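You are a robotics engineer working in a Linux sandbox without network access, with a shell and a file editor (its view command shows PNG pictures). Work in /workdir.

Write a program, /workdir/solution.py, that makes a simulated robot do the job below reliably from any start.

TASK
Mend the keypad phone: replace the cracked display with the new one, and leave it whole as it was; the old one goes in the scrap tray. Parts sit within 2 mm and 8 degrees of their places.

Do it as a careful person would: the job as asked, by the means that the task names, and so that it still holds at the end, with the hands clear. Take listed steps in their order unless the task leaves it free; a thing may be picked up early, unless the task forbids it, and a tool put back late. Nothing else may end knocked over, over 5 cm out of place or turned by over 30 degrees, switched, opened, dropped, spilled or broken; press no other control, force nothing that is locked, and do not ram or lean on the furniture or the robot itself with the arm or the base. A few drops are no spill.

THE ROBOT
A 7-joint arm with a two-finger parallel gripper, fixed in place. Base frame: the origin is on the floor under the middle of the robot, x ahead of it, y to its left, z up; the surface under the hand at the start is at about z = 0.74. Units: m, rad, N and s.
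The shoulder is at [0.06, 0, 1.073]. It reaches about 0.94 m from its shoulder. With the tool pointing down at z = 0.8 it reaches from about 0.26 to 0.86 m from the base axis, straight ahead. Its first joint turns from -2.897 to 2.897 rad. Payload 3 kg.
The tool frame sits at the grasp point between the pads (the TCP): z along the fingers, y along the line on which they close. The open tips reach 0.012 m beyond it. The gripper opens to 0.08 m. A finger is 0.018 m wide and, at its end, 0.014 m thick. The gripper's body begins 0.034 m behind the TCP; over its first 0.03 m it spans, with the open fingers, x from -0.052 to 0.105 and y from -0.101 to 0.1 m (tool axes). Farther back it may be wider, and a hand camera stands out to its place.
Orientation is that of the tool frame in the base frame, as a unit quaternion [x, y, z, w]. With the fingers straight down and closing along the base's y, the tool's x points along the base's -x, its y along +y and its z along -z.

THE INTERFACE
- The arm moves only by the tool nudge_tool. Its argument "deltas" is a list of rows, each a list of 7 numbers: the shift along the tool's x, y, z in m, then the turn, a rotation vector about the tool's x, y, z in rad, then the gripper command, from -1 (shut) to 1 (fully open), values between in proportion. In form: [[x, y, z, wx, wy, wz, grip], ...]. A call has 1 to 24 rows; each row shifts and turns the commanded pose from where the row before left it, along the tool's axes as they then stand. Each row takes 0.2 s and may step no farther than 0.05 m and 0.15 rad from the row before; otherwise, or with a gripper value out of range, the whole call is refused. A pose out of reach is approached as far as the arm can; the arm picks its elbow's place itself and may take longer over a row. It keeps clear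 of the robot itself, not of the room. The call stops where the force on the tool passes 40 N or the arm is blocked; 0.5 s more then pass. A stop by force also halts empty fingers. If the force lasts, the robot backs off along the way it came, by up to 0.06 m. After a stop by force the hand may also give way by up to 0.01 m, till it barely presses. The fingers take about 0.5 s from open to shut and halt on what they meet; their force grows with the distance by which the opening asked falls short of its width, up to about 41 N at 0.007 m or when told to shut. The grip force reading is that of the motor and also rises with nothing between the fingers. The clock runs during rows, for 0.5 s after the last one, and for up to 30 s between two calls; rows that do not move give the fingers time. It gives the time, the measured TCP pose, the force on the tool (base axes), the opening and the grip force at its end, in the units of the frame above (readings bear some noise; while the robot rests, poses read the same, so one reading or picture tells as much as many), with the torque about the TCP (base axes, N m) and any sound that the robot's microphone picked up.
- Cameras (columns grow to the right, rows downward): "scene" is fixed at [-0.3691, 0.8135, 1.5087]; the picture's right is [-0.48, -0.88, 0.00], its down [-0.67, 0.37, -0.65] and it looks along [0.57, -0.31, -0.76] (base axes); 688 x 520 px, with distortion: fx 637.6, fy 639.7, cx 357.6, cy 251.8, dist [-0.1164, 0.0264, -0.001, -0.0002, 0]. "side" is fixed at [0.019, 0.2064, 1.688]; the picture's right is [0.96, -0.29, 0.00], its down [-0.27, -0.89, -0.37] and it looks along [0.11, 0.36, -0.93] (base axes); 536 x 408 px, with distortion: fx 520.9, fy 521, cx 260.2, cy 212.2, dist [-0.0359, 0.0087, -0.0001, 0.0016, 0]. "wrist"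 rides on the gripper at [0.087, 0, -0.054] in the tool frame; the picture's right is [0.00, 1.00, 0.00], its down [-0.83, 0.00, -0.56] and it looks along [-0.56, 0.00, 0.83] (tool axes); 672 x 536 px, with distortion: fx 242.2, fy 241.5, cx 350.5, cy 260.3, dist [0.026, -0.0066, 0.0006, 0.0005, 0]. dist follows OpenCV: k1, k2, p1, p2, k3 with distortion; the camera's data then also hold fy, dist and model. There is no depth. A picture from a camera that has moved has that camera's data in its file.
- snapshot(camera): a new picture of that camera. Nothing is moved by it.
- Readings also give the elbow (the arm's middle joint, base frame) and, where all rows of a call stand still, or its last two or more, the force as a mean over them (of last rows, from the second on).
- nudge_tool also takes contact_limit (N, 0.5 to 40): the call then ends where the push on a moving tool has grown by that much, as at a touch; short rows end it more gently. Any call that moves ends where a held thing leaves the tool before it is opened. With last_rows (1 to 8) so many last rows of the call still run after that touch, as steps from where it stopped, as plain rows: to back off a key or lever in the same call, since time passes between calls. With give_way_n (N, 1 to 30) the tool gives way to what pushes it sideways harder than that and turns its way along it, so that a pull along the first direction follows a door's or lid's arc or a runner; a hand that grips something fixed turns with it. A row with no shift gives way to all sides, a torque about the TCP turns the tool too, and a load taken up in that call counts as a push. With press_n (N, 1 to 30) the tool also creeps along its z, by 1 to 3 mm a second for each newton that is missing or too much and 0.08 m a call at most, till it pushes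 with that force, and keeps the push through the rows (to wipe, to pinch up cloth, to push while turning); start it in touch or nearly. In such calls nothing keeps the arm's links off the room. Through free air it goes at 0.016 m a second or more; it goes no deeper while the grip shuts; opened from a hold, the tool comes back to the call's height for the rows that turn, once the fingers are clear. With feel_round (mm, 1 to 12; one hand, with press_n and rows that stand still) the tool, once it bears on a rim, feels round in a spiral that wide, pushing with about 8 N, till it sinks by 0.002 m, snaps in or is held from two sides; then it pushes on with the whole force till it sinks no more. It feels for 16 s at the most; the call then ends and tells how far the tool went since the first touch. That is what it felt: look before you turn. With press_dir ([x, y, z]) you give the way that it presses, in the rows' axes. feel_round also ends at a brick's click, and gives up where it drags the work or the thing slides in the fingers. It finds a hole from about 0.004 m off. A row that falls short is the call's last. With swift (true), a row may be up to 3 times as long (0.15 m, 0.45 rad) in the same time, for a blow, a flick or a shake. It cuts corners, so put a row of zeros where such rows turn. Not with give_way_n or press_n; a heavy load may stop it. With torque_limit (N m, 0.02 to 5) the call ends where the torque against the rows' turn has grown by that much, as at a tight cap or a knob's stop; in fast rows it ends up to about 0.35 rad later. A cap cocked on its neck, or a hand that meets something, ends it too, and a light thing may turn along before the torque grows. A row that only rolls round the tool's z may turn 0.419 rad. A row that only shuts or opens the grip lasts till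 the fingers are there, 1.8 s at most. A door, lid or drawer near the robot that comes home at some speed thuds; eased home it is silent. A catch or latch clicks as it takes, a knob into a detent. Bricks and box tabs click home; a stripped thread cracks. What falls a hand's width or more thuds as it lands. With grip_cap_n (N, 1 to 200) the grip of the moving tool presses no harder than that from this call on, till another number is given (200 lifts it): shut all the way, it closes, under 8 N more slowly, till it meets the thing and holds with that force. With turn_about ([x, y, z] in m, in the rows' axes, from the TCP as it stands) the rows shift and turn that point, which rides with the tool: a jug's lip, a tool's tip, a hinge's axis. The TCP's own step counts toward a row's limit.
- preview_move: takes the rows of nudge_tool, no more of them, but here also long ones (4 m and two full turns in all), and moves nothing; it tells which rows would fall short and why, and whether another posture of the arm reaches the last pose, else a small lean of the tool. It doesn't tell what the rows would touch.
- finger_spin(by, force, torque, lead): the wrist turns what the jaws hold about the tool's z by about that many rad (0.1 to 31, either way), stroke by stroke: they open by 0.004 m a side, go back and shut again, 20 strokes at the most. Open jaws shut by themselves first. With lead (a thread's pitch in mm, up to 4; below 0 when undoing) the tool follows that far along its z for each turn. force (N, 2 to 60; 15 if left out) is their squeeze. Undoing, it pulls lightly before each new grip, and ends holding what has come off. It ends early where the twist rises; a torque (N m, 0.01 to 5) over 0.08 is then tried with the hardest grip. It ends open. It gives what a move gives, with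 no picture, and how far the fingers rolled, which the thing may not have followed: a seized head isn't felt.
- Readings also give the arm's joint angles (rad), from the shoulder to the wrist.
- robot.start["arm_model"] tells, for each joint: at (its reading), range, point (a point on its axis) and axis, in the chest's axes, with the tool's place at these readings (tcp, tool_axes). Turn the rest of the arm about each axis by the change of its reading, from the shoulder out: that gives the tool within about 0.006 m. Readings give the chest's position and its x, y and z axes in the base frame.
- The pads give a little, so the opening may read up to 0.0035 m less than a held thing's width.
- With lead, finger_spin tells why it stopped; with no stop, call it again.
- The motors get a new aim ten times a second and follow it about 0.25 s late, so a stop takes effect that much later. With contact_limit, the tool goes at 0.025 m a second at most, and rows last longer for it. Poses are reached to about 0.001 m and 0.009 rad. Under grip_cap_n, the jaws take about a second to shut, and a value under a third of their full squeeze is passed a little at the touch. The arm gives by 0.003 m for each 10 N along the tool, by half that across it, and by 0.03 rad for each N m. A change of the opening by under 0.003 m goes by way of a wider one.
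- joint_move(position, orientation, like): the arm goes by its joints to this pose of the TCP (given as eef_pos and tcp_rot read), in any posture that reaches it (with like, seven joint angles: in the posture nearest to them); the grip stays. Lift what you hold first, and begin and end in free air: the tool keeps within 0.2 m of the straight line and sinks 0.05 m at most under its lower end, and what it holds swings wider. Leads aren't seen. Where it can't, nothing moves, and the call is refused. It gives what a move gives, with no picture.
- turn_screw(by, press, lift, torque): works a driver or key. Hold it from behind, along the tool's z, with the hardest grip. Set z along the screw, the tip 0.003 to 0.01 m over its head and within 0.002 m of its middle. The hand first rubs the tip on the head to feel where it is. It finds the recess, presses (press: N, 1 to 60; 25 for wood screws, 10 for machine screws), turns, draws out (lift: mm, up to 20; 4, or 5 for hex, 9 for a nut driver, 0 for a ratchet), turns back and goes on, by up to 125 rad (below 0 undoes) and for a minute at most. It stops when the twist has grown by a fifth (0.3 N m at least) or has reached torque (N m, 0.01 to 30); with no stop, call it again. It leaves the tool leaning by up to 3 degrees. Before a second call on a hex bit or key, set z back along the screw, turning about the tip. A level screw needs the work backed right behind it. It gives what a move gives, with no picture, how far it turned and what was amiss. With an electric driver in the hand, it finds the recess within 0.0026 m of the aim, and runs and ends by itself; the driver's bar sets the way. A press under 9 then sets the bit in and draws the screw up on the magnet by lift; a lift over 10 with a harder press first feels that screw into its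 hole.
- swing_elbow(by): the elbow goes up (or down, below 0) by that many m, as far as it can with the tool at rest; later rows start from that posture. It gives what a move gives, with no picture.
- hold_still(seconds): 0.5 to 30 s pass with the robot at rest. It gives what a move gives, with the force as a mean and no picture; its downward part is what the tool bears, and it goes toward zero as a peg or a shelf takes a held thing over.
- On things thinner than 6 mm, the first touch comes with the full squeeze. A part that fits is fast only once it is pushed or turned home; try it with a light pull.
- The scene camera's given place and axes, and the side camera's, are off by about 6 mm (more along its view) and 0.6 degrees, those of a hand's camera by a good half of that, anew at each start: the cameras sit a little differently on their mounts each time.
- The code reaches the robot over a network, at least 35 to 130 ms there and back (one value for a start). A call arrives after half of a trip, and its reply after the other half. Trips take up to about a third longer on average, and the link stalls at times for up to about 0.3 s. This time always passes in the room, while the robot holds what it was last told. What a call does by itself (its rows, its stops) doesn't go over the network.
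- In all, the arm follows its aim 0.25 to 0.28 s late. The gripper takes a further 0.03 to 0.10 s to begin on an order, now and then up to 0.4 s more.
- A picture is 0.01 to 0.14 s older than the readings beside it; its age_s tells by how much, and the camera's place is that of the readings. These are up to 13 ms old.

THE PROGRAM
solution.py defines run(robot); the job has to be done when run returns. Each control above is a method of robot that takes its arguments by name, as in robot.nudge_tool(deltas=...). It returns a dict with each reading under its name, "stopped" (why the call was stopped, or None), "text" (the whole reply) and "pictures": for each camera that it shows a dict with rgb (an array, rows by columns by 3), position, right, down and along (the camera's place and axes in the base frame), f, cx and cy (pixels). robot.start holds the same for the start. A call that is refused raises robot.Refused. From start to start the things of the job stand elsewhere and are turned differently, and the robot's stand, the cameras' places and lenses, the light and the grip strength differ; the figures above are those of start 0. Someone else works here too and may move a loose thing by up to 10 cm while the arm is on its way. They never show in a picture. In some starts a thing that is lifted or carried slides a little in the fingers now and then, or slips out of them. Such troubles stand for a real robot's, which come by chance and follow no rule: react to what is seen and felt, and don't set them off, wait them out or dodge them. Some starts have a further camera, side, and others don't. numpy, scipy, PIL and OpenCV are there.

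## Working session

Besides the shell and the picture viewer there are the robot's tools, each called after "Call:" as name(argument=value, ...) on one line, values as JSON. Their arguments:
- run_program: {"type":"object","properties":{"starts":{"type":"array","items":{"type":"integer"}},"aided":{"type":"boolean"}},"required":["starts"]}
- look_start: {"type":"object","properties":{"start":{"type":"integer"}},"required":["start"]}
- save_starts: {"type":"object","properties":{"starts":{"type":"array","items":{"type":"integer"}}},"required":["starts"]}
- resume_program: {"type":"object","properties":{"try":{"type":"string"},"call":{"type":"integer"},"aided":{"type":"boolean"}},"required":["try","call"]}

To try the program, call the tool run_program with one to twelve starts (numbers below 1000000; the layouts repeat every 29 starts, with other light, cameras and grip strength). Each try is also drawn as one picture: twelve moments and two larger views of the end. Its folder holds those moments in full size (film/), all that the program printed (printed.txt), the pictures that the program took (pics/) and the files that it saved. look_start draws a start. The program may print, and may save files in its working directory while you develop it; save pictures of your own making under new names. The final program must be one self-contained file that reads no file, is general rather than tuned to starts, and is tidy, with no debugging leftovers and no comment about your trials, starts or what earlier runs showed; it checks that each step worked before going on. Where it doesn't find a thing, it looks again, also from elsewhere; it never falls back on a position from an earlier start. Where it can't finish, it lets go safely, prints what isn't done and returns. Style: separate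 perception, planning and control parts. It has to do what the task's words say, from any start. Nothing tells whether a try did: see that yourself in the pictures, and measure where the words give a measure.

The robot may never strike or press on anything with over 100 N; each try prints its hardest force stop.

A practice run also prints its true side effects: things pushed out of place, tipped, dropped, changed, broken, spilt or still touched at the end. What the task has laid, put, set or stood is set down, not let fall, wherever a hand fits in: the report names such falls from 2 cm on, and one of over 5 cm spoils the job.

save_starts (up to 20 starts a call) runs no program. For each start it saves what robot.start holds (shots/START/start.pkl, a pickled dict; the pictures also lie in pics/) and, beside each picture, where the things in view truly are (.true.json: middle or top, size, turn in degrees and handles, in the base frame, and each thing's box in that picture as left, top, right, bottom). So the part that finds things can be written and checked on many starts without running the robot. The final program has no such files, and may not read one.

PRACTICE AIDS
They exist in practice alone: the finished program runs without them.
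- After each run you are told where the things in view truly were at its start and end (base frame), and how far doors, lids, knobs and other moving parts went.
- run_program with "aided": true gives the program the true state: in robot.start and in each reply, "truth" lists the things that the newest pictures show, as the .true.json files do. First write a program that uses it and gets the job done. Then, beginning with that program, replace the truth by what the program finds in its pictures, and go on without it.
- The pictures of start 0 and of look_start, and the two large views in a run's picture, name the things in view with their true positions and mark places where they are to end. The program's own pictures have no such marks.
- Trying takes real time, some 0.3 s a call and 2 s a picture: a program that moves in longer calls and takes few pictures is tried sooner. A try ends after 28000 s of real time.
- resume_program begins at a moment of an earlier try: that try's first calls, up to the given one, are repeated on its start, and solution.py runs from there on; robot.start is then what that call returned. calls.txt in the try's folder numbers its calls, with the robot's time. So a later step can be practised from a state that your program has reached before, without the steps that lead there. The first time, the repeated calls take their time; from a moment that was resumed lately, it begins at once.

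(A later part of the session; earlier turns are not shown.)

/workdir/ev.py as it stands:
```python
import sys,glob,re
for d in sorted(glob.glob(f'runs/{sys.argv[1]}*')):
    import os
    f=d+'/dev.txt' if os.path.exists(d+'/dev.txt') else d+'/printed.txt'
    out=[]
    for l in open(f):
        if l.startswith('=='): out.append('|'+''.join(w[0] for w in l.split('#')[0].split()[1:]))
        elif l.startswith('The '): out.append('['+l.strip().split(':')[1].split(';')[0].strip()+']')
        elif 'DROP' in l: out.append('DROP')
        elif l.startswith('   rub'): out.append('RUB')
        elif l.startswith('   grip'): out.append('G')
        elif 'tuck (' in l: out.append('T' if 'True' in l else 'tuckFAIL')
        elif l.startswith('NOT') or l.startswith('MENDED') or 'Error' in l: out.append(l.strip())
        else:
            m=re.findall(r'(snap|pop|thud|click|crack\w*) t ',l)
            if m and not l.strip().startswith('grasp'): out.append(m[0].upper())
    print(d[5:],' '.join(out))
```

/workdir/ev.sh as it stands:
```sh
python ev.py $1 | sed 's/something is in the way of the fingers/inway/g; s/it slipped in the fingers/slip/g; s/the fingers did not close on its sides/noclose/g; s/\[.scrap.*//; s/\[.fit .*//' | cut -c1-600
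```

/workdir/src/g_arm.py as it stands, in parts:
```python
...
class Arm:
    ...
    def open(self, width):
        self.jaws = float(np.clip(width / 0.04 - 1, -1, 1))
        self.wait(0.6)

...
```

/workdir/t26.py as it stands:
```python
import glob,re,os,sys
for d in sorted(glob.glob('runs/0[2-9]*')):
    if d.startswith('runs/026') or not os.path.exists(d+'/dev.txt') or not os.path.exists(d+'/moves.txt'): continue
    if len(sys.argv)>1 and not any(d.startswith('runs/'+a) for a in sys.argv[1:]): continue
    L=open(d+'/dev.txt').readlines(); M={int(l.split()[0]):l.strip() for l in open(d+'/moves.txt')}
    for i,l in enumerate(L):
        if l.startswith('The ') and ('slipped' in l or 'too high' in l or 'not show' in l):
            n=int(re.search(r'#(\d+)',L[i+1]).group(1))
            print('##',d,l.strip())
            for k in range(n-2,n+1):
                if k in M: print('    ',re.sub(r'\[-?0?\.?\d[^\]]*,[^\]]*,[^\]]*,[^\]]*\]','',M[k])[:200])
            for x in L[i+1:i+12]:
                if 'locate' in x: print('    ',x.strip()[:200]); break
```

Call:
run_program(starts=[31,37,42,44,45,47,49,50,51,52,53,55], aided=true)

```text
start 31: the program ran to its end; ended at 494 s after 303 calls; force stops 0; side effects: none; picture: runs/037_start31/film.png
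truly, at the start (base frame, m): new display middle [0.457, 0.488, 0.755], turned -6.0 degrees; keypad middle [0.27, 0.522, 0.774], turned 0.0 degrees; menu rocker middle [0.27, 0.538, 0.777], turned 0.0 degrees; display frame middle [0.27, 0.574, 0.773], turned 0.0 degrees; front cover middle [0.27, 0.55, 0.774], turned 0.0 degrees; cracked display middle [0.27, 0.571, 0.772], turned 0.0 degrees; scrap top [0.425, 0.605, 0.744], turned 0.0 degrees; display rest middle [0.457, 0.488, 0.746], turned -9.0 degrees
truly, at the end (base frame, m): new display middle [0.27, 0.571, 0.772], turned 0.0 degrees; keypad middle [0.27, 0.522, 0.774], turned 0.0 degrees; menu rocker middle [0.271, 0.537, 0.777], turned 0.0 degrees; display frame middle [0.27, 0.574, 0.773], turned 0.0 degrees; front cover middle [0.27, 0.55, 0.774], turned 0.0 degrees; cracked display middle [0.425, 0.606, 0.746], turned 0.0 degrees; scrap top [0.425, 0.605, 0.744], turned 0.0 degrees; work rest middle [0.115, 0.535, 0.75], turned 0.0 degrees; display rest middle [0.457, 0.488, 0.746], turned -9.0 degrees; scrap tray middle [0.425, 0.605, 0.751], turned 0.0 degrees; thumb nut middle [-0.043, 0.479, 0.752], turned 180.0 degrees; thumb nut middle [-0.043, 0.532, 0.752], turned 180.0 degrees; keypad phone leaflet middle [0.306, 0.792, 0.873], turned 2.0 degrees; thumb nut middle [-0.043, 0.584, 0.752], turned 180.0 degrees; thumb nut middle [-0.043, 0.637, 0.752], turned 180.0 degrees; nylon washer middle [-0.088, 0.497, 0.755], turned 0.0 degrees
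MENDED
calls 303 pics 64 sim 493.8 real 610

start 37: the program ran to its end; ended at 670 s after 370 calls; force stops 0; side effects: none; picture: runs/037_start37/film.png
truly, at the start (base frame, m): new display middle [0.665, 0.418, 0.755], turned 13.0 degrees; keypad middle [0.52, 0.472, 0.774], turned 0.0 degrees; menu rocker middle [0.52, 0.488, 0.777], turned 0.0 degrees; front cover middle [0.52, 0.5, 0.774], turned 0.0 degrees; cracked display middle [0.52, 0.521, 0.772], turned 0.0 degrees; scrap top [0.675, 0.555, 0.744], turned 0.0 degrees; nylon washer middle [0.162, 0.381, 0.755], turned 0.0 degrees; nylon washer middle [0.162, 0.447, 0.755], turned 0.0 degrees; corner block middle [0.099, 0.379, 0.753], turned 0.0 degrees; corner block middle [0.102, 0.445, 0.753], turned 90.0 degrees; thumb nut middle [0.207, 0.429, 0.752], turned 180.0 degrees; thumb nut middle [0.207, 0.482, 0.752], turned 180.0 degrees; nylon washer middle [0.162, 0.513, 0.755], turned 0.0 degrees; fittings board middle [0.15, 0.48, 0.746], turned 0.0 degrees; corner block middle [0.102, 0.514, 0.753], turned 180.0 degrees; thumb nut middle [0.207, 0.534, 0.752], turned 180.0 degrees
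truly, at the end (base frame, m): new display middle [0.52, 0.521, 0.772], turned 0.0 degrees; keypad middle [0.52, 0.472, 0.774], turned 0.0 degrees; menu rocker middle [0.519, 0.487, 0.777], turned 0.0 degrees; display frame middle [0.52, 0.524, 0.773], turned 0.0 degrees; front cover middle [0.52, 0.5, 0.774], turned 0.0 degrees; cracked display middle [0.668, 0.547, 0.746], turned 132.0 degrees; scrap top [0.675, 0.555, 0.744], turned 0.0 degrees; work rest middle [0.365, 0.485, 0.75], turned 0.0 degrees; display rest middle [0.665, 0.418, 0.746], turned 10.0 degrees; scrap tray middle [0.675, 0.555, 0.751], turned 0.0 degrees; thumb nut middle [0.207, 0.429, 0.752], turned 180.0 degrees; keypad phone leaflet middle [0.482, 0.743, 0.873], turned -1.0 degrees; thumb nut middle [0.207, 0.482, 0.752], turned 180.0 degrees; thumb nut middle [0.207, 0.534, 0.752], turned 180.0 degrees; thumb nut middle [0.207, 0.587, 0.752], turned 180.0 degrees; nylon washer middle [0.162, 0.447, 0.755], turned 0.0 degrees
MENDED
calls 370 pics 78 sim 670.3 real 786

start 42: the program ran to its end; ended at 689 s after 341 calls; force stops 0; side effects: none; picture: runs/037_start42/film.png
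truly, at the start (base frame, m): new display middle [0.632, 0.38, 0.755], turned -29.0 degrees; keypad middle [0.52, 0.472, 0.774], turned 0.0 degrees; menu rocker middle [0.52, 0.488, 0.777], turned 0.0 degrees; display frame middle [0.52, 0.525, 0.773], turned 0.0 degrees; front cover middle [0.52, 0.5, 0.774], turned 0.0 degrees; cracked display middle [0.52, 0.521, 0.772], turned 0.0 degrees; scrap top [0.675, 0.555, 0.744], turned 0.0 degrees; nylon washer middle [0.162, 0.381, 0.755], turned 0.0 degrees; thumb nut middle [0.207, 0.429, 0.752], turned 180.0 degrees; display rest middle [0.632, 0.38, 0.746], turned -32.0 degrees; work rest middle [0.365, 0.485, 0.75], turned 0.0 degrees
truly, at the end (base frame, m): new display middle [0.632, 0.38, 0.755], turned -29.0 degrees; ear speaker middle [0.461, 0.382, 0.744], turned -73.0 degrees; keypad middle [0.325, 0.578, 0.757], turned 0.0 degrees; menu rocker middle [0.325, 0.593, 0.76], turned 0.0 degrees; display frame middle [0.365, 0.393, 0.748], turned 0.0 degrees; front cover middle [0.4, 0.541, 0.757], turned 0.0 degrees; cracked display middle [0.52, 0.521, 0.772], turned 0.0 degrees; scrap top [0.675, 0.555, 0.744], turned 0.0 degrees; work rest middle [0.365, 0.485, 0.75], turned 0.0 degrees; display rest middle [0.632, 0.38, 0.746], turned -32.0 degrees; scrap tray middle [0.675, 0.555, 0.751], turned 0.0 degrees; thumb nut middle [0.207, 0.429, 0.752], turned 180.0 degrees; thumb nut middle [0.207, 0.482, 0.752], turned 180.0 degrees; keypad phone leaflet middle [0.517, 0.747, 0.873], turned -1.0 degrees; thumb nut middle [0.207, 0.534, 0.752], turned 180.0 degrees; thumb nut middle [0.207, 0.587, 0.752], turned 180.0 degrees
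ace') ['scrap the old display', 'fit the cover', 'fit the keypad', 'fit the rocker', 'fit the frame', 'fit the speaker', 'fit the new display', 'latch the phone']
calls 341 pics 85 sim 688.8 real 813

start 44: the program ran to its end; ended at 1393 s after 754 calls; force stops 0; side effects: none; picture: runs/037_start44/film.png
truly, at the start (base frame, m): new display middle [0.664, 0.417, 0.755], turned -28.0 degrees; keypad middle [0.47, 0.472, 0.774], turned 0.0 degrees; menu rocker middle [0.47, 0.488, 0.777], turned 0.0 degrees; display frame middle [0.47, 0.525, 0.773], turned 0.0 degrees; front cover middle [0.47, 0.5, 0.774], turned 0.0 degrees; cracked display middle [0.47, 0.521, 0.772], turned 0.0 degrees; scrap top [0.625, 0.555, 0.744], turned 0.0 degrees; thumb nut middle [0.157, 0.429, 0.752], turned 180.0 degrees; nylon washer middle [0.112, 0.381, 0.755], turned 0.0 degrees; nylon washer middle [0.112, 0.447, 0.755], turned 0.0 degrees; thumb nut middle [0.157, 0.482, 0.752], turned 180.0 degrees; work rest middle [0.315, 0.485, 0.75], turned 0.0 degrees; fittings board middle [0.1, 0.48, 0.746], turned 0.0 degrees; thumb nut middle [0.157, 0.534, 0.752], turned 180.0 degrees; nylon washer middle [0.112, 0.513, 0.755], turned 0.0 degrees; corner block middle [0.052, 0.446, 0.753], turned 90.0 degrees
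truly, at the end (base frame, m): new display middle [0.407, 0.468, 0.745], turned -91.0 degrees; keypad middle [0.47, 0.472, 0.774], turned 0.0 degrees; menu rocker middle [0.471, 0.487, 0.777], turned 0.0 degrees; display frame middle [0.47, 0.525, 0.773], turned 0.0 degrees; front cover middle [0.47, 0.5, 0.774], turned 0.0 degrees; cracked display middle [0.622, 0.552, 0.746], turned 0.0 degrees; scrap top [0.625, 0.555, 0.744], turned 0.0 degrees; work rest middle [0.313, 0.484, 0.75], turned -1.0 degrees; scrap tray middle [0.625, 0.555, 0.751], turned 0.0 degrees; display rest middle [0.664, 0.417, 0.746], turned -31.0 degrees; thumb nut middle [0.157, 0.429, 0.752], turned 180.0 degrees; thumb nut middle [0.157, 0.482, 0.752], turned 180.0 degrees; keypad phone leaflet middle [0.501, 0.738, 0.873], turned 3.0 degrees; thumb nut middle [0.157, 0.534, 0.752], turned 180.0 degrees; thumb nut middle [0.157, 0.587, 0.752], turned 180.0 degrees; nylon washer middle [0.112, 0.447, 0.755], turned 0.0 degrees
MENDED
calls 754 pics 130 sim 1392.7 real 1798

start 45: the program ran to its end; ended at 610 s after 260 calls; force stops 0; side effects: none; picture: runs/037_start45/film.png
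truly, at the start (base frame, m): new display middle [0.389, 0.58, 0.755], turned -27.0 degrees; keypad middle [0.27, 0.622, 0.774], turned 0.0 degrees; menu rocker middle [0.27, 0.638, 0.777], turned 0.0 degrees; display frame middle [0.27, 0.675, 0.773], turned 0.0 degrees; front cover middle [0.27, 0.65, 0.774], turned 0.0 degrees; cracked display middle [0.27, 0.671, 0.772], turned 0.0 degrees; scrap top [0.425, 0.705, 0.744], turned 0.0 degrees; display rest middle [0.389, 0.58, 0.746], turned -30.0 degrees
truly, at the end (base frame, m): new display middle [0.389, 0.58, 0.755], turned -27.0 degrees; ear speaker middle [0.27, 0.699, 0.774], turned 0.0 degrees; keypad middle [0.075, 0.728, 0.757], turned 0.0 degrees; menu rocker middle [0.181, 0.638, 0.751], turned 106.0 degrees; display frame middle [0.27, 0.675, 0.773], turned 0.0 degrees; front cover middle [0.15, 0.69, 0.757], turned 0.0 degrees; cracked display middle [0.27, 0.671, 0.772], turned 0.0 degrees; scrap top [0.425, 0.705, 0.744], turned 0.0 degrees; work rest middle [0.115, 0.635, 0.75], turned 0.0 degrees; display rest middle [0.389, 0.58, 0.746], turned -30.0 degrees; scrap tray middle [0.425, 0.705, 0.751], turned 0.0 degrees; keypad phone leaflet middle [0.259, 0.882, 0.873], turned 1.0 degrees; thumb nut middle [-0.043, 0.579, 0.752], turned 180.0 degrees; thumb nut middle [-0.043, 0.632, 0.752], turned 180.0 degrees; thumb nut middle [-0.043, 0.684, 0.752], turned 180.0 degrees; nylon washer middle [-0.088, 0.597, 0.755], turned 0.0 degrees
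ONE Stuck('the rocker is not to be seen') ['scrap the old display', 'fit the cover', 'fit the keypad', 'fit the rocker', 'fit the new display', 'latch the phone']
calls 260 pics 87 sim 609.6 real 796

start 47: the program ran to its end; ended at 522 s after 255 calls; force stops 0; side effects: none; picture: runs/037_start47/film.png
truly, at the start (base frame, m): new display middle [0.454, 0.474, 0.755], turned 7.0 degrees; keypad middle [0.37, 0.522, 0.774], turned 0.0 degrees; menu rocker middle [0.37, 0.538, 0.777], turned 0.0 degrees; display frame middle [0.37, 0.574, 0.773], turned 0.0 degrees; front cover middle [0.37, 0.55, 0.774], turned 0.0 degrees; cracked display middle [0.37, 0.571, 0.772], turned 0.0 degrees; scrap top [0.525, 0.605, 0.744], turned 0.0 degrees; thumb nut middle [0.057, 0.479, 0.752], turned 180.0 degrees; thumb nut middle [0.057, 0.532, 0.752], turned 180.0 degrees; work rest middle [0.215, 0.535, 0.75], turned 0.0 degrees; nylon washer middle [0.012, 0.497, 0.755], turned 0.0 degrees; nylon washer middle [0.012, 0.431, 0.755], turned 0.0 degrees; thumb nut middle [0.057, 0.584, 0.752], turned 180.0 degrees; nylon washer middle [0.012, 0.563, 0.755], turned 0.0 degrees; fittings board middle [0.0, 0.53, 0.746], turned 0.0 degrees; thumb nut middle [0.057, 0.637, 0.752], turned 180.0 degrees
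truly, at the end (base frame, m): new display middle [0.454, 0.474, 0.755], turned 7.0 degrees; ear speaker middle [0.216, 0.467, 0.749], turned 0.0 degrees; keypad middle [0.174, 0.627, 0.757], turned 0.0 degrees; menu rocker middle [0.174, 0.643, 0.76], turned 0.0 degrees; display frame middle [0.216, 0.442, 0.748], turned 0.0 degrees; front cover middle [0.251, 0.59, 0.757], turned 0.0 degrees; cracked display middle [0.455, 0.592, 0.753], turned 0.0 degrees; scrap top [0.525, 0.605, 0.744], turned 0.0 degrees; work rest middle [0.215, 0.535, 0.75], turned 0.0 degrees; display rest middle [0.454, 0.474, 0.746], turned 4.0 degrees; scrap tray middle [0.525, 0.605, 0.751], turned 0.0 degrees; thumb nut middle [0.057, 0.479, 0.752], turned 180.0 degrees; keypad phone leaflet middle [0.375, 0.784, 0.873], turned 2.0 degrees; thumb nut middle [0.057, 0.532, 0.752], turned 180.0 degrees; thumb nut middle [0.057, 0.584, 0.752], turned 180.0 degrees; thumb nut middle [0.057, 0.637, 0.752], turned 180.0 degrees
een') ['scrap the old display', 'fit the cover', 'fit the keypad', 'fit the rocker', 'fit the frame', 'fit the speaker', 'fit the new display', 'latch the phone']
calls 255 pics 80 sim 521.6 real 705

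start 49: the program ran to its end; ended at 544 s after 258 calls; force stops 0; side effects: none; picture: runs/037_start49/film.png
truly, at the start (base frame, m): new display middle [0.61, 0.418, 0.755], turned 6.0 degrees; keypad middle [0.47, 0.522, 0.774], turned 0.0 degrees; menu rocker middle [0.47, 0.538, 0.777], turned 0.0 degrees; display frame middle [0.47, 0.574, 0.773], turned 0.0 degrees; front cover middle [0.47, 0.55, 0.774], turned 0.0 degrees; cracked display middle [0.47, 0.571, 0.772], turned 0.0 degrees; scrap top [0.625, 0.605, 0.744], turned 0.0 degrees; nylon washer middle [0.112, 0.431, 0.755], turned 0.0 degrees; corner block middle [0.049, 0.429, 0.753], turned 0.0 degrees; nylon washer middle [0.112, 0.497, 0.755], turned 0.0 degrees; corner block middle [0.052, 0.495, 0.753], turned 90.0 degrees; thumb nut middle [0.157, 0.479, 0.752], turned 180.0 degrees; fittings board middle [0.1, 0.53, 0.746], turned 0.0 degrees; thumb nut middle [0.157, 0.532, 0.752], turned 180.0 degrees; corner block middle [0.052, 0.564, 0.753], turned 180.0 degrees; nylon washer middle [0.112, 0.563, 0.755], turned 0.0 degrees
truly, at the end (base frame, m): new display middle [0.61, 0.418, 0.755], turned 6.0 degrees; ear speaker middle [0.316, 0.467, 0.749], turned 0.0 degrees; keypad middle [0.275, 0.628, 0.757], turned 0.0 degrees; menu rocker middle [0.275, 0.643, 0.76], turned 0.0 degrees; display frame middle [0.316, 0.442, 0.748], turned 0.0 degrees; front cover middle [0.35, 0.591, 0.757], turned 0.0 degrees; cracked display middle [0.528, 0.562, 0.746], turned -180.0 degrees; scrap top [0.625, 0.605, 0.744], turned 0.0 degrees; work rest middle [0.315, 0.535, 0.75], turned 0.0 degrees; display rest middle [0.61, 0.418, 0.746], turned 3.0 degrees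; scrap tray middle [0.625, 0.605, 0.751], turned 0.0 degrees; thumb nut middle [0.157, 0.479, 0.752], turned 180.0 degrees; thumb nut middle [0.157, 0.532, 0.752], turned 180.0 degrees; keypad phone leaflet middle [0.453, 0.798, 0.873], turned 1.0 degrees; thumb nut middle [0.157, 0.584, 0.752], turned 180.0 degrees; thumb nut middle [0.157, 0.637, 0.752], turned 180.0 degrees
een') ['scrap the old display', 'fit the cover', 'fit the keypad', 'fit the rocker', 'fit the frame', 'fit the speaker', 'fit the new display', 'latch the phone']
calls 258 pics 78 sim 543.8 real 719

start 50: the program ran to its end; ended at 1374 s after 758 calls; force stops 0; side effects: none; picture: runs/037_start50/film.png
truly, at the start (base frame, m): new display middle [0.522, 0.586, 0.755], turned -1.0 degrees; keypad middle [0.27, 0.522, 0.774], turned 0.0 degrees; menu rocker middle [0.27, 0.538, 0.777], turned 0.0 degrees; display frame middle [0.27, 0.574, 0.773], turned 0.0 degrees; front cover middle [0.27, 0.55, 0.774], turned 0.0 degrees; cracked display middle [0.27, 0.571, 0.772], turned 0.0 degrees; scrap top [0.38, 0.597, 0.744], turned -100.0 degrees; work rest middle [0.115, 0.535, 0.75], turned 0.0 degrees; thumb nut middle [-0.043, 0.479, 0.752], turned 180.0 degrees; thumb nut middle [-0.043, 0.532, 0.752], turned 180.0 degrees; thumb nut middle [-0.043, 0.584, 0.752], turned 180.0 degrees; nylon washer middle [-0.088, 0.431, 0.755], turned 0.0 degrees; nylon washer middle [-0.088, 0.497, 0.755], turned 0.0 degrees; nylon washer middle [-0.088, 0.563, 0.755], turned 0.0 degrees; thumb nut middle [-0.043, 0.637, 0.752], turned 180.0 degrees; scrap tray middle [0.38, 0.597, 0.751], turned -100.0 degrees
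truly, at the end (base frame, m): new display middle [0.27, 0.57, 0.772], turned 0.0 degrees; ear speaker middle [0.207, 0.594, 0.742], turned -26.0 degrees; keypad middle [0.077, 0.627, 0.757], turned 0.0 degrees; menu rocker middle [0.077, 0.643, 0.76], turned 0.0 degrees; display frame middle [0.27, 0.574, 0.773], turned 0.0 degrees; front cover middle [0.149, 0.59, 0.757], turned 0.0 degrees; cracked display middle [0.368, 0.605, 0.746], turned 2.0 degrees; scrap top [0.382, 0.6, 0.744], turned -100.0 degrees; work rest middle [0.115, 0.535, 0.75], turned 0.0 degrees; scrap tray middle [0.382, 0.6, 0.751], turned -100.0 degrees; keypad phone leaflet middle [0.28, 0.78, 0.873], turned 0.0 degrees; thumb nut middle [-0.043, 0.479, 0.752], turned 180.0 degrees; thumb nut middle [-0.043, 0.532, 0.752], turned 180.0 degrees; thumb nut middle [-0.043, 0.584, 0.752], turned 180.0 degrees; thumb nut middle [-0.043, 0.637, 0.752], turned 180.0 degrees; nylon washer middle [-0.088, 0.497, 0.755], turned 0.0 degrees
NOT DONE Stuck('the speaker cannot be brought to its place') ['fit the cover', 'fit the keypad', 'fit the rocker', 'fit the speaker', 'latch the phone']
calls 758 pics 171 sim 1374.3 real 1640

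start 51: the program ran to its end; ended at 492 s after 298 calls; force stops 0; side effects: none; picture: runs/037_start51/film.png
truly, at the start (base frame, m): new display middle [0.575, 0.388, 0.755], turned 24.0 degrees; keypad middle [0.42, 0.422, 0.774], turned 0.0 degrees; menu rocker middle [0.42, 0.438, 0.777], turned 0.0 degrees; display frame middle [0.42, 0.475, 0.773], turned 0.0 degrees; front cover middle [0.42, 0.45, 0.774], turned 0.0 degrees; cracked display middle [0.42, 0.471, 0.772], turned 0.0 degrees; scrap top [0.575, 0.505, 0.744], turned 0.0 degrees; work rest middle [0.265, 0.435, 0.75], turned 0.0 degrees; display rest middle [0.575, 0.388, 0.746], turned 21.0 degrees; scrap tray middle [0.575, 0.505, 0.751], turned 0.0 degrees; keypad phone leaflet middle [0.417, 0.691, 0.873], turned -1.0 degrees; thumb nut middle [0.107, 0.379, 0.752], turned 180.0 degrees; thumb nut middle [0.107, 0.432, 0.752], turned 180.0 degrees; thumb nut middle [0.107, 0.484, 0.752], turned 180.0 degrees; nylon washer middle [0.062, 0.397, 0.755], turned 0.0 degrees; nylon washer middle [0.062, 0.331, 0.755], turned 0.0 degrees
truly, at the end (base frame, m): new display middle [0.42, 0.471, 0.772], turned 0.0 degrees; keypad middle [0.42, 0.422, 0.774], turned 0.0 degrees; menu rocker middle [0.42, 0.438, 0.777], turned 0.0 degrees; display frame middle [0.42, 0.475, 0.773], turned 0.0 degrees; front cover middle [0.42, 0.45, 0.774], turned 0.0 degrees; cracked display middle [0.575, 0.507, 0.746], turned 0.0 degrees; scrap top [0.575, 0.505, 0.744], turned 0.0 degrees; work rest middle [0.265, 0.435, 0.75], turned 0.0 degrees; display rest middle [0.575, 0.388, 0.746], turned 21.0 degrees; scrap tray middle [0.575, 0.505, 0.751], turned 0.0 degrees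; thumb nut middle [0.107, 0.379, 0.752], turned 180.0 degrees; thumb nut middle [0.107, 0.432, 0.752], turned 180.0 degrees; keypad phone leaflet middle [0.417, 0.691, 0.873], turned -1.0 degrees; thumb nut middle [0.107, 0.484, 0.752], turned 180.0 degrees; thumb nut middle [0.107, 0.537, 0.752], turned 180.0 degrees; nylon washer middle [0.062, 0.397, 0.755], turned 0.0 degrees
MENDED
calls 298 pics 64 sim 491.5 real 624

start 52: the program ran to its end; ended at 1085 s after 550 calls; force stops 0; side effects: none; picture: runs/037_start52/film.png
truly, at the start (base frame, m): new display middle [0.679, 0.434, 0.755], turned 36.0 degrees; keypad middle [0.57, 0.522, 0.774], turned 0.0 degrees; menu rocker middle [0.57, 0.538, 0.777], turned 0.0 degrees; display frame middle [0.57, 0.575, 0.773], turned 0.0 degrees; front cover middle [0.57, 0.55, 0.774], turned 0.0 degrees; cracked display middle [0.57, 0.571, 0.772], turned 0.0 degrees; scrap top [0.687, 0.605, 0.744], turned -146.0 degrees; thumb nut middle [0.257, 0.479, 0.752], turned 180.0 degrees; work rest middle [0.415, 0.535, 0.75], turned 0.0 degrees; nylon washer middle [0.212, 0.431, 0.755], turned 0.0 degrees; thumb nut middle [0.257, 0.532, 0.752], turned 180.0 degrees; nylon washer middle [0.212, 0.497, 0.755], turned 0.0 degrees; thumb nut middle [0.257, 0.584, 0.752], turned 180.0 degrees; corner block middle [0.149, 0.43, 0.753], turned 0.0 degrees; nylon washer middle [0.212, 0.563, 0.755], turned 0.0 degrees; fittings board middle [0.2, 0.53, 0.746], turned 0.0 degrees
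truly, at the end (base frame, m): new display middle [0.678, 0.436, 0.755], turned 31.0 degrees; ear speaker middle [0.559, 0.632, 0.752], turned -8.0 degrees; keypad middle [0.375, 0.627, 0.757], turned 0.0 degrees; menu rocker middle [0.375, 0.642, 0.76], turned 0.0 degrees; display frame middle [0.414, 0.445, 0.748], turned 0.0 degrees; front cover middle [0.449, 0.589, 0.757], turned 0.0 degrees; cracked display middle [0.576, 0.572, 0.773], turned 1.0 degrees; scrap top [0.687, 0.605, 0.744], turned -146.0 degrees; work rest middle [0.415, 0.535, 0.75], turned 0.0 degrees; display rest middle [0.679, 0.436, 0.746], turned 32.0 degrees; scrap tray middle [0.687, 0.605, 0.751], turned -146.0 degrees; thumb nut middle [0.257, 0.479, 0.752], turned 180.0 degrees; thumb nut middle [0.257, 0.532, 0.752], turned 180.0 degrees; keypad phone leaflet middle [0.561, 0.8, 0.873], turned 0.0 degrees; thumb nut middle [0.257, 0.584, 0.752], turned 180.0 degrees; thumb nut middle [0.257, 0.637, 0.752], turned 180.0 degrees
') ['scrap the old display', 'fit the cover', 'fit the keypad', 'fit the rocker', 'fit the frame', 'fit the speaker', 'fit the new display', 'latch the phone']
calls 550 pics 154 sim 1084.5 real 1376

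start 53: the program ran to its end; ended at 428 s after 203 calls; force stops 0; side effects: none; picture: runs/037_start53/film.png
truly, at the start (base frame, m): new display middle [0.318, 0.465, 0.755], turned -9.0 degrees; keypad middle [0.22, 0.572, 0.774], turned 0.0 degrees; menu rocker middle [0.22, 0.588, 0.777], turned 0.0 degrees; display frame middle [0.22, 0.625, 0.773], turned 0.0 degrees; front cover middle [0.22, 0.6, 0.774], turned 0.0 degrees; cracked display middle [0.22, 0.621, 0.772], turned 0.0 degrees; scrap top [0.332, 0.649, 0.744], turned -63.0 degrees; display rest middle [0.318, 0.465, 0.746], turned -12.0 degrees; work rest middle [0.065, 0.585, 0.75], turned 0.0 degrees; thumb nut middle [-0.093, 0.529, 0.752], turned 180.0 degrees; nylon washer middle [-0.138, 0.481, 0.755], turned 0.0 degrees; thumb nut middle [-0.093, 0.582, 0.752], turned 180.0 degrees
truly, at the end (base frame, m): new display middle [0.318, 0.465, 0.755], turned -9.0 degrees; ear speaker middle [0.153, 0.59, 0.746], turned -2.0 degrees; keypad middle [0.025, 0.678, 0.757], turned 0.0 degrees; menu rocker middle [0.025, 0.694, 0.76], turned 0.0 degrees; display frame middle [0.152, 0.566, 0.744], turned -2.0 degrees; front cover middle [0.1, 0.641, 0.757], turned 0.0 degrees; cracked display middle [0.22, 0.621, 0.772], turned 0.0 degrees; scrap top [0.332, 0.649, 0.744], turned -63.0 degrees; work rest middle [0.065, 0.585, 0.75], turned 0.0 degrees; display rest middle [0.318, 0.465, 0.746], turned -12.0 degrees; scrap tray middle [0.332, 0.649, 0.751], turned -63.0 degrees; keypad phone leaflet middle [0.162, 0.84, 0.873], turned 1.0 degrees; thumb nut middle [-0.093, 0.529, 0.752], turned 180.0 degrees; thumb nut middle [-0.093, 0.582, 0.752], turned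 180.0 degrees; thumb nut middle [-0.093, 0.634, 0.752], turned 180.0 degrees; thumb nut middle [-0.093, 0.687, 0.752], turned 180.0 degrees
ace') ['scrap the old display', 'fit the cover', 'fit the keypad', 'fit the rocker', 'fit the frame', 'fit the speaker', 'fit the new display', 'latch the phone']
calls 203 pics 44 sim 428.4 real 472

start 55: the program ran to its end; ended at 473 s after 286 calls; force stops 0; side effects: none; picture: runs/037_start55/film.png
truly, at the start (base frame, m): new display middle [0.548, 0.341, 0.755], turned -23.0 degrees; keypad middle [0.42, 0.422, 0.774], turned 0.0 degrees; menu rocker middle [0.42, 0.438, 0.777], turned 0.0 degrees; display frame middle [0.42, 0.475, 0.773], turned 0.0 degrees; front cover middle [0.42, 0.45, 0.774], turned 0.0 degrees; cracked display middle [0.42, 0.471, 0.772], turned 0.0 degrees; scrap top [0.562, 0.493, 0.744], turned 161.0 degrees; display rest middle [0.548, 0.341, 0.746], turned -26.0 degrees
truly, at the end (base frame, m): new display middle [0.42, 0.471, 0.772], turned 0.0 degrees; keypad middle [0.42, 0.422, 0.774], turned 0.0 degrees; menu rocker middle [0.421, 0.438, 0.777], turned 0.0 degrees; display frame middle [0.42, 0.475, 0.773], turned 0.0 degrees; front cover middle [0.42, 0.45, 0.774], turned 0.0 degrees; cracked display middle [0.563, 0.493, 0.746], turned 0.0 degrees; scrap top [0.562, 0.493, 0.744], turned 161.0 degrees; work rest middle [0.265, 0.435, 0.75], turned 0.0 degrees; display rest middle [0.548, 0.341, 0.746], turned -26.0 degrees; scrap tray middle [0.562, 0.493, 0.751], turned 161.0 degrees; thumb nut middle [0.107, 0.379, 0.752], turned 180.0 degrees; thumb nut middle [0.107, 0.432, 0.752], turned 180.0 degrees; keypad phone leaflet middle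 [0.416, 0.691, 0.873], turned 0.0 degrees; thumb nut middle [0.107, 0.484, 0.752], turned 180.0 degrees; thumb nut middle [0.107, 0.537, 0.752], turned 180.0 degrees; nylon washer middle [0.062, 0.397, 0.755], turned 0.0 degrees
MENDED
calls 286 pics 64 sim 473.1 real 591
```

```bash
cd /workdir; sh ev.sh 037
```

```text
037_start31 |sc POP |sc |sk |sk |sf POP |sf |sod |sod |ind |ind |if SNAP |if |is |ik |ik |ir |mf |ic SNAP |ic |mc |ir MENDED
037_start37 |sc POP |sc |sk DROP [slip] |rk |sk G [slip] |rk |sk |sf POP |sf |sod |sod |ind |ind |if SNAP |if |is |ik DROP [slip] |rk |ik G |ik |ik |ir |mf |ic SNAP |ic |mc |ir RUB MENDED
037_start42 |sc POP |sc |sk DROP [slip] |rk |sk |sk |sf POP DROP [slip] |rf |sf G |sf |ss G [inway] |rs |ss G [inway] |rs |ss G [inway] |rs |ss G [inway] |rs |ss G [inway] |rs |ss G [noclose] |rs |ss G [inway] |rs |ss G [noclose] |rs |ss G [inway] |rs |ss G [inway] |rs NOT DONE Stuck('the speaker cannot be brought to its place') 
037_start44 |sc POP |sc |sk |sk |sf POP DROP [slip] |rf |sf |sf |ss [inway] |rs |ss [inway] |rs |ss |ss |sod |sod |ind DROP [slip] |rnd |ind [inway] |rnd |ind [inway] |rnd |ind [inway] |rnd |ind G |ind |ind |if [it does not go into its seat] |rf |if [it does not go into its seat] |rf |if [it does not go into its seat] |rf |if [inway] |rf |if G |if SNAP |if |is |is RUB |ik DROP [slip] |rk |ik G [inway] |rk |ik G [inway] |rk |ik G |ik |ik |ir |mf |ic SNAP |ic |mc |ir MENDED
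037_start45 |sc POP |sc |sk DROP [slip] |rk |sk G [inway] |rk |sk G [inway] |rk |sk G |sk |sk |sr NOT DONE Stuck('the rocker is not to be seen') 
037_start47 |sc POP |sc |sk |sk |sf POP |sf |sod [slip] |rod |sod NOT DONE Stuck('the old display is not to be seen') 
037_start49 |sc POP |sc |sk [slip] |rk |sk G |sk |sf POP |sf |sod DROP [slip] |rod |sod NOT DONE Stuck('the old display is not to be seen') 
037_start50 |sc POP |sc |sk |sk |sf POP |sf |sod |sod |ind G |ind |ind |if DROP [slip] |rf |if |ss G [inway] |rs |ss G [inway] |rs |ss G [inway] |rs |ss G [inway] |rs |ss G [inway] |rs |ss G [inway] |rs |ss G [inway] |rs |ss G [inway] |rs |ss G [inway] |rs |ss G [inway] |rs |sc |sk |sf G |sf |ind |if SNAP |if |is G [inway] |rs |is G [inway] |rs |is G [inway] |rs |is G [inway] |rs |is G [inway] |rs |is G [inway] |rs |is G [inway] |rs |is G [inway] |rs |is G [inway] |rs |is G [inway] |rs |sc |sk |sf POP |sf |ind |if SNAP |if |is G [inway] |rs |is G [inway] |rs |is G [noclose] |rs |is G [inway] |
037_start51 |sc POP |sc |sk |sk |sf POP |sf |sod |sod |ind |ind |if SNAP |if |is |ik |ik |ir |mf |ic SNAP |ic |mc |ir MENDED
037_start52 |sc POP |sc |sk DROP [slip] |rk |sk |sk |sf POP DROP [slip] |rf |sf G |sf |ss G [inway] |rs |ss G [inway] |rs |ss [inway] |rs |ss G [noclose] |rs |ss G [noclose] |rs |ss G [inway] |rs |ss G [inway] |rs |ss G [noclose] |rs |ss G [inway] |rs |ss G [inway] |rs NOT DONE Stuck('the speaker cannot be brought to its place') 
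037_start53 |sc POP |sc |sk |sk |sf POP DROP [slip] |rf |sf G [inway] |rf |sf G [inway] |rf |sf G [inway] |rf |sf G [inway] |rf |sf G [inway] |rf |sf G [inway] |rf |sf G [inway] |rf |sf G [inway] |rf |sf G [inway] |rf NOT DONE Stuck('the frame cannot be brought to its place') 
037_start55 |sc POP |sc |sk |sk |sf POP |sf |sod |sod |ind |ind |if SNAP |if |is |ik |ik |ir |mf |ic SNAP |ic |mc |ir MENDED
```

```bash
cd /workdir && grep -n -A60 "DROP install new" runs/037_start44/dev.txt | grep -vE "slide|candidates" | cut -c1-210 | head -64; echo; grep -A12 "slipped" runs/037_start47/dev.txt | cut -c1-260; python t26.py 037_start47 037_start49 037_start37| head -30
```

```text
91:   DROP install new display #240 [52.79 -8.22 15.65]
92-The new display: it slipped in the fingers; trying again.
93-== recover new display #240 t=455.7 pic 53
94-== install new display #245 t=462.0 pic 53
95-   locate display vs guess [  0.16  -4.27  -2.79 -13.21  19.33  -0.7 ] m 0.15 s 1.00 [523.78 487.85 770.91  -7.96  23.41] crack 2.5
96-      truth new display ([0.535, 0.48, 0.742], 1.0, 0, [0.74, 0.744])
98-   locate display vs guess [-0.01 -0.21 -0.36 -0.27 -0.37  0.01] m 0.92 s 1.00 [535.05 479.73 744.06   0.74   0.3 ] crack 1.8
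99-      truth new display ([0.535, 0.48, 0.742], 1.0, 0, [0.74, 0.744])
100-The new display: something is in the way of the fingers; trying again.
101-== recover new display #256 t=486.3 pic 57
102-== install new display #258 t=489.4 pic 57
103-   locate display vs guess [0.13 0.08 0.27 0.04 0.02 0.03] m 0.92 s 1.00 [535.18 479.8  744.33   0.77   0.27] crack 1.6
104-      truth new display ([0.535, 0.48, 0.742], 1.0, 0, [0.74, 0.744])
105-The new display: something is in the way of the fingers; trying again.
106-== recover new display #265 t=502.9 pic 59
107-== install new display #267 t=506.0 pic 59
108-   locate display vs guess [ 0.03  0.16 -0.36  0.1   0.01 -0.03] m 0.92 s 1.00 [535.2  479.95 743.97   0.74   0.19] crack 2.0
109-      truth new display ([0.535, 0.48, 0.742], 1.0, 0, [0.74, 0.744])
110-The new display: something is in the way of the fingers; trying again.
111-== recover new display #274 t=519.7 pic 61
112-== install new display #276 t=522.8 pic 61
113-   locate display vs guess [-0.13  0.08 -0.12  0.25  0.06  0.02] m 0.92 s 1.00 [535.08 480.02 743.85   0.76   0.19] crack 1.8
114-      truth new display ([0.535, 0.48, 0.742], 1.0, 0, [0.74, 0.744])
115-   grip 0.042 part [535.34 458.42 739.85   0.     0.     0.73] tool [535.07 479.92 753.8    0.     0.   -89.27]
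116-   grasp #294 miss [ 0.57 -0.41 -0.3  -0.12  0.11 -0.07] [534.5 479.5 754.1] F [-0.05, 0.21, 0.12] op 0.0411 18.6   t 553.6
117-   lay [275.87 479.98 753.29  -0.11   0.11   0.34] miss [-1.1   1.73 -0.4   0.11  0.11 -0.27] #301
118-== install new display #301 t=568.0 pic 63
119-   locate display vs guess [-0.32 -0.23 -0.14 -0.23  0.11 -0.16] m 0.93 s 1.00 [275.44 501.26 757.23   0.18   0.25] crack 1.6
120-      truth new display ([0.276, 0.501, 0.755], 0.0, 0, [0.753, 0.757])
121-   grasp #312 miss [ 0.45 -0.06  0.15 -0.16 -0.    0.  ] [275.5 500.9 766.9] F [-0.05, -0.16, -0.09] op 0.035 18.2   t 589.0
122-   held display vs prior [-0.11 -0.16  0.03 -0.22 -0.04  0.08] m 0.98 op 0.035 room 0.43
123-   held display vs prior [-0.   -0.06  0.03 -0.1   0.02 -0.03] m 0.89 op 0.035 room 0.39
127-   tuck 1 True #326
128-== install new display #329 t=618.4 pic 67
129-   locate display vs phone [ 0.47 -0.17  0.64 -0.44  0.14 -0.01] m 0.95 s 1.00  crack 1.8
130-      truth new display ([0.47, 0.521, 0.772], 0.0, 0, [0.77, 0.774])
131-== install frame #333 t=623.7 pic 69
132-   locate frame vs guess [ 0.53  0.01  0.43 -0.61 -0.17  1.35] m 0.88 s 1.00 [315.12 387.87 750.09   1.28   0.84] 
133-      truth display frame ([0.315, 0.386, 0.748], -179.0, 0, [0.745, 0.75])
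134-   grasp #347 miss [ 1.16 -0.32 -0.15 -0.    0.    0.02] [315.4 389.1 758.9] F [0.06, -0.06, -0.06] op 0.0387 18.9   t 648.8
135-   held frame vs prior [-0.12  0.28 -0.01 -0.05  0.15  0.03] m 0.86 op 0.0387 room 1.65
136-   held frame vs prior [ 0.05 -0.09 -0.    0.29 -0.01  0.09] m 0.69 op 0.0387 room 1.63
142-   tuck 1 False #362
143-   held frame vs prior [-0.05  0.23 -0.   -1.09  0.05 -0.09] m 0.76 op 0.0387 room 1.51
149-   tuck -1 False #374
150-The frame: it does not go into its seat; trying again.
151-== recover frame #376 t=707.3 pic 74

The old display: it slipped in the fingers; trying again.
== recover old display #142 t=243.5 pic 30
== scrap old display #147 t=249.7 pic 30
   locate tray [525.26 606.04 738.59  -0.59   0.83 179.79] m 0.81
   locate display vs guess [  4.84  -2.66  -3.14   0.07 -19.98  -0.1 ] m 0.25 s 1.00 [483.47 592.04 770.56  -0.12  19.98] crack 4.4
      truth cracked display ([0.455, 0.592, 0.753], 0.0, 38, [0.74, 0.765])
   candidates display []
   candidates display [(0.9, [454, 474, 757], 7, 0), (0.65, [178, 615, 763], -92, 5), (0.57, [181, 601, 774], -94, 4), (0.54, [204, 595, 778], -90, 2)]
   locate display vs guess [-4.02 -5.9  -3.81  1.11 -3.73  1.96] m 0.46 s 1.00 [172.3  620.05 758.95 -90.6    2.91] crack 38.3
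      truth cracked display ([0.455, 0.592, 0.753], 0.0, 38, [0.74, 0.765])
   candidates display [(0.51, [174, 620, 759], 91, 7), (0.48, [176, 634, 751], -178, 4)]
   locate display vs guess [-1.02  4.51  3.89  4.23  9.7  -1.27] m 0.50 s 1.00 [ 175.96  629.97  754.28 -179.86   11.28] crack 22.4
      truth cracked display ([0.455, 0.592, 0.753], 0.0, 38, [0.74, 0.765])
## runs/037_start37 The keypad: it slipped in the fingers; trying again.
     70 set_aside keypad 4 d [ 0.  0. -4.]  [519.8 471.4 794.8]  [-0.03, 0.33, -0.11] 0.039
     72 set_aside keypad 8 d [-18.9  35.5  -4.9]  [483.8 489.1 799.3]  [0.03, 0.1, 0.04] 0.0003
     locate keypad vs guess [ 5.5   0.6   3.89  3.13 -1.05 -0.3 ] m 0.31 s 1.00 [489.09 489.14 781.83  -0.53   3.3 ]
## runs/037_start37 The keypad: it slipped in the fingers; trying again.
     94 set_aside keypad 5 d [-0.3  0.  -4. ]  [501.  481.3 799.1]  [0.17, 0.42, 0.07] 0.0392
     96 set_aside keypad 13 d [-94.4 176.6  21.7]  [324.4 576.8 782. ]  [-0.34, 0.33, -0.21] 0.0355
     locate keypad vs guess [-0.09 -0.11 -3.98 -0.11 -0.34 -0.02] m 0.99 s 1.00 [325.46 576.   761.16  -0.35   0.35]
## runs/037_start37 The keypad: it slipped in the fingers; trying again.
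     248 install keypad 5 d [ 0. -0. -4.]  [325.  578.4 777.6]  [0.31, -0.17, 0.18] 0.0392
     250 install keypad 9 d [ 28.5 -53.4  -8.9]  [380.  549.6 786.5]  [0.11, 0.0, 0.16] 0.0
     locate keypad vs guess [-4.41 -3.17  3.14 -9.08  8.96  2.6 ] m 0.25 s 1.00 [376.77 546.28 781.15   2.35  12.75]
## runs/037_start47 The old display: it slipped in the fingers; trying again.
     140 scrap old display 5 d [-0. -0. -4.]  [370.3 571.  794.6]  [0.11, 0.29, 0.1] 0.0348
     142 scrap old display 11 d [ -33.3 -155.2   13.3]  [481.9 594.7 785.3]  [0.2, -0.5, 0.0] 0.0188 stopped in row 9: the held thing left the tool; the commande
     locate tray [525.26 606.04 738.59  -0.59   0.83 179.79] m 0.81
## runs/037_start49 The keypad: it slipped in the fingers; trying again.
     78 set_aside keypad 4 d [ 0.  0. -4.]  [470.4 522.7 795.5]  [0.11, -0.06, -0.03] 0.0389
     80 set_aside keypad 15 d [-104.3  194.9   13.2]  [370.6 576.8 790.3]  [-0.4, -0.1, 0.0] 0.0002 stopped in row 8: the held thing left the tool; the commande
     locate keypad vs guess [-6.86 -0.04  1.93  3.72 17.41  0.78] m 0.15 s 1.00 [367.41 574.81 779.87   0.93  17.8 ]
## runs/037_start49 The old display: it slipped in the fingers; trying again.
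     166 scrap old display 4 d [-0. -0. -4.]  [469.2 570.6 795. ]  [-0.26, 0.0, -0.04] 0.0351
     168 scrap old display 12 d [  9.8 -30.5  -5.1]  [501.7 569.6 799.2]  [0.04, 0.14, 0.21] 0.0
     locate tray [626.48 606.03 738.52  -0.16   0.04  -0.18] m 0.81
```

```bash
cd /workdir && cat > t28.py <<'EOF'
import glob,re,numpy as np,collections
ev=collections.defaultdict(list); n=collections.Counter()
for d in sorted(glob.glob('runs/0[2-3]*')):
    if d<'runs/023' or not glob.glob(d+'/dev.txt'): continue
    for l in open(d+'/dev.txt'):
        m=re.match(r'\s+held (\w+) vs prior \[(.*?)\] m ([\d.]+)',l)
        if m:
            v=np.array(m.group(2).split(),float); n[m.group(1)]+=1
            if np.abs(v[:3]).max()>0.9 or np.abs(v[3:]).max()>2: ev[m.group(1)].append((d[5:],v.round(1).tolist(),m.group(3)))
for k in ev:
    print(k,n[k])
    for e in ev[k]: print('   ',*e)
EOF
python t28.py
```

```text
speaker 7
    025_start1 [-0.2, 2.1, 0.0, 0.0, -0.3, 0.1] 0.96
keypad 113
    028_start124 [-0.0, -1.4, 1.2, -0.5, -0.2, 0.4] 0.59
    028_start124 [-0.2, -1.5, 1.4, -0.5, 0.5, 0.9] 0.58
    037_start37 [0.0, 1.3, 0.0, 0.6, -1.5, -0.2] 0.76
display 100
    035_start46 [-0.4, 1.0, 0.0, 0.4, -0.1, 0.2] 0.84
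frame 119
    037_start31 [0.1, -0.6, -0.8, -4.8, -0.0, 0.1] 0.90
    037_start44 [-0.0, 0.9, 0.0, 0.1, -0.7, 0.2] 0.87
```

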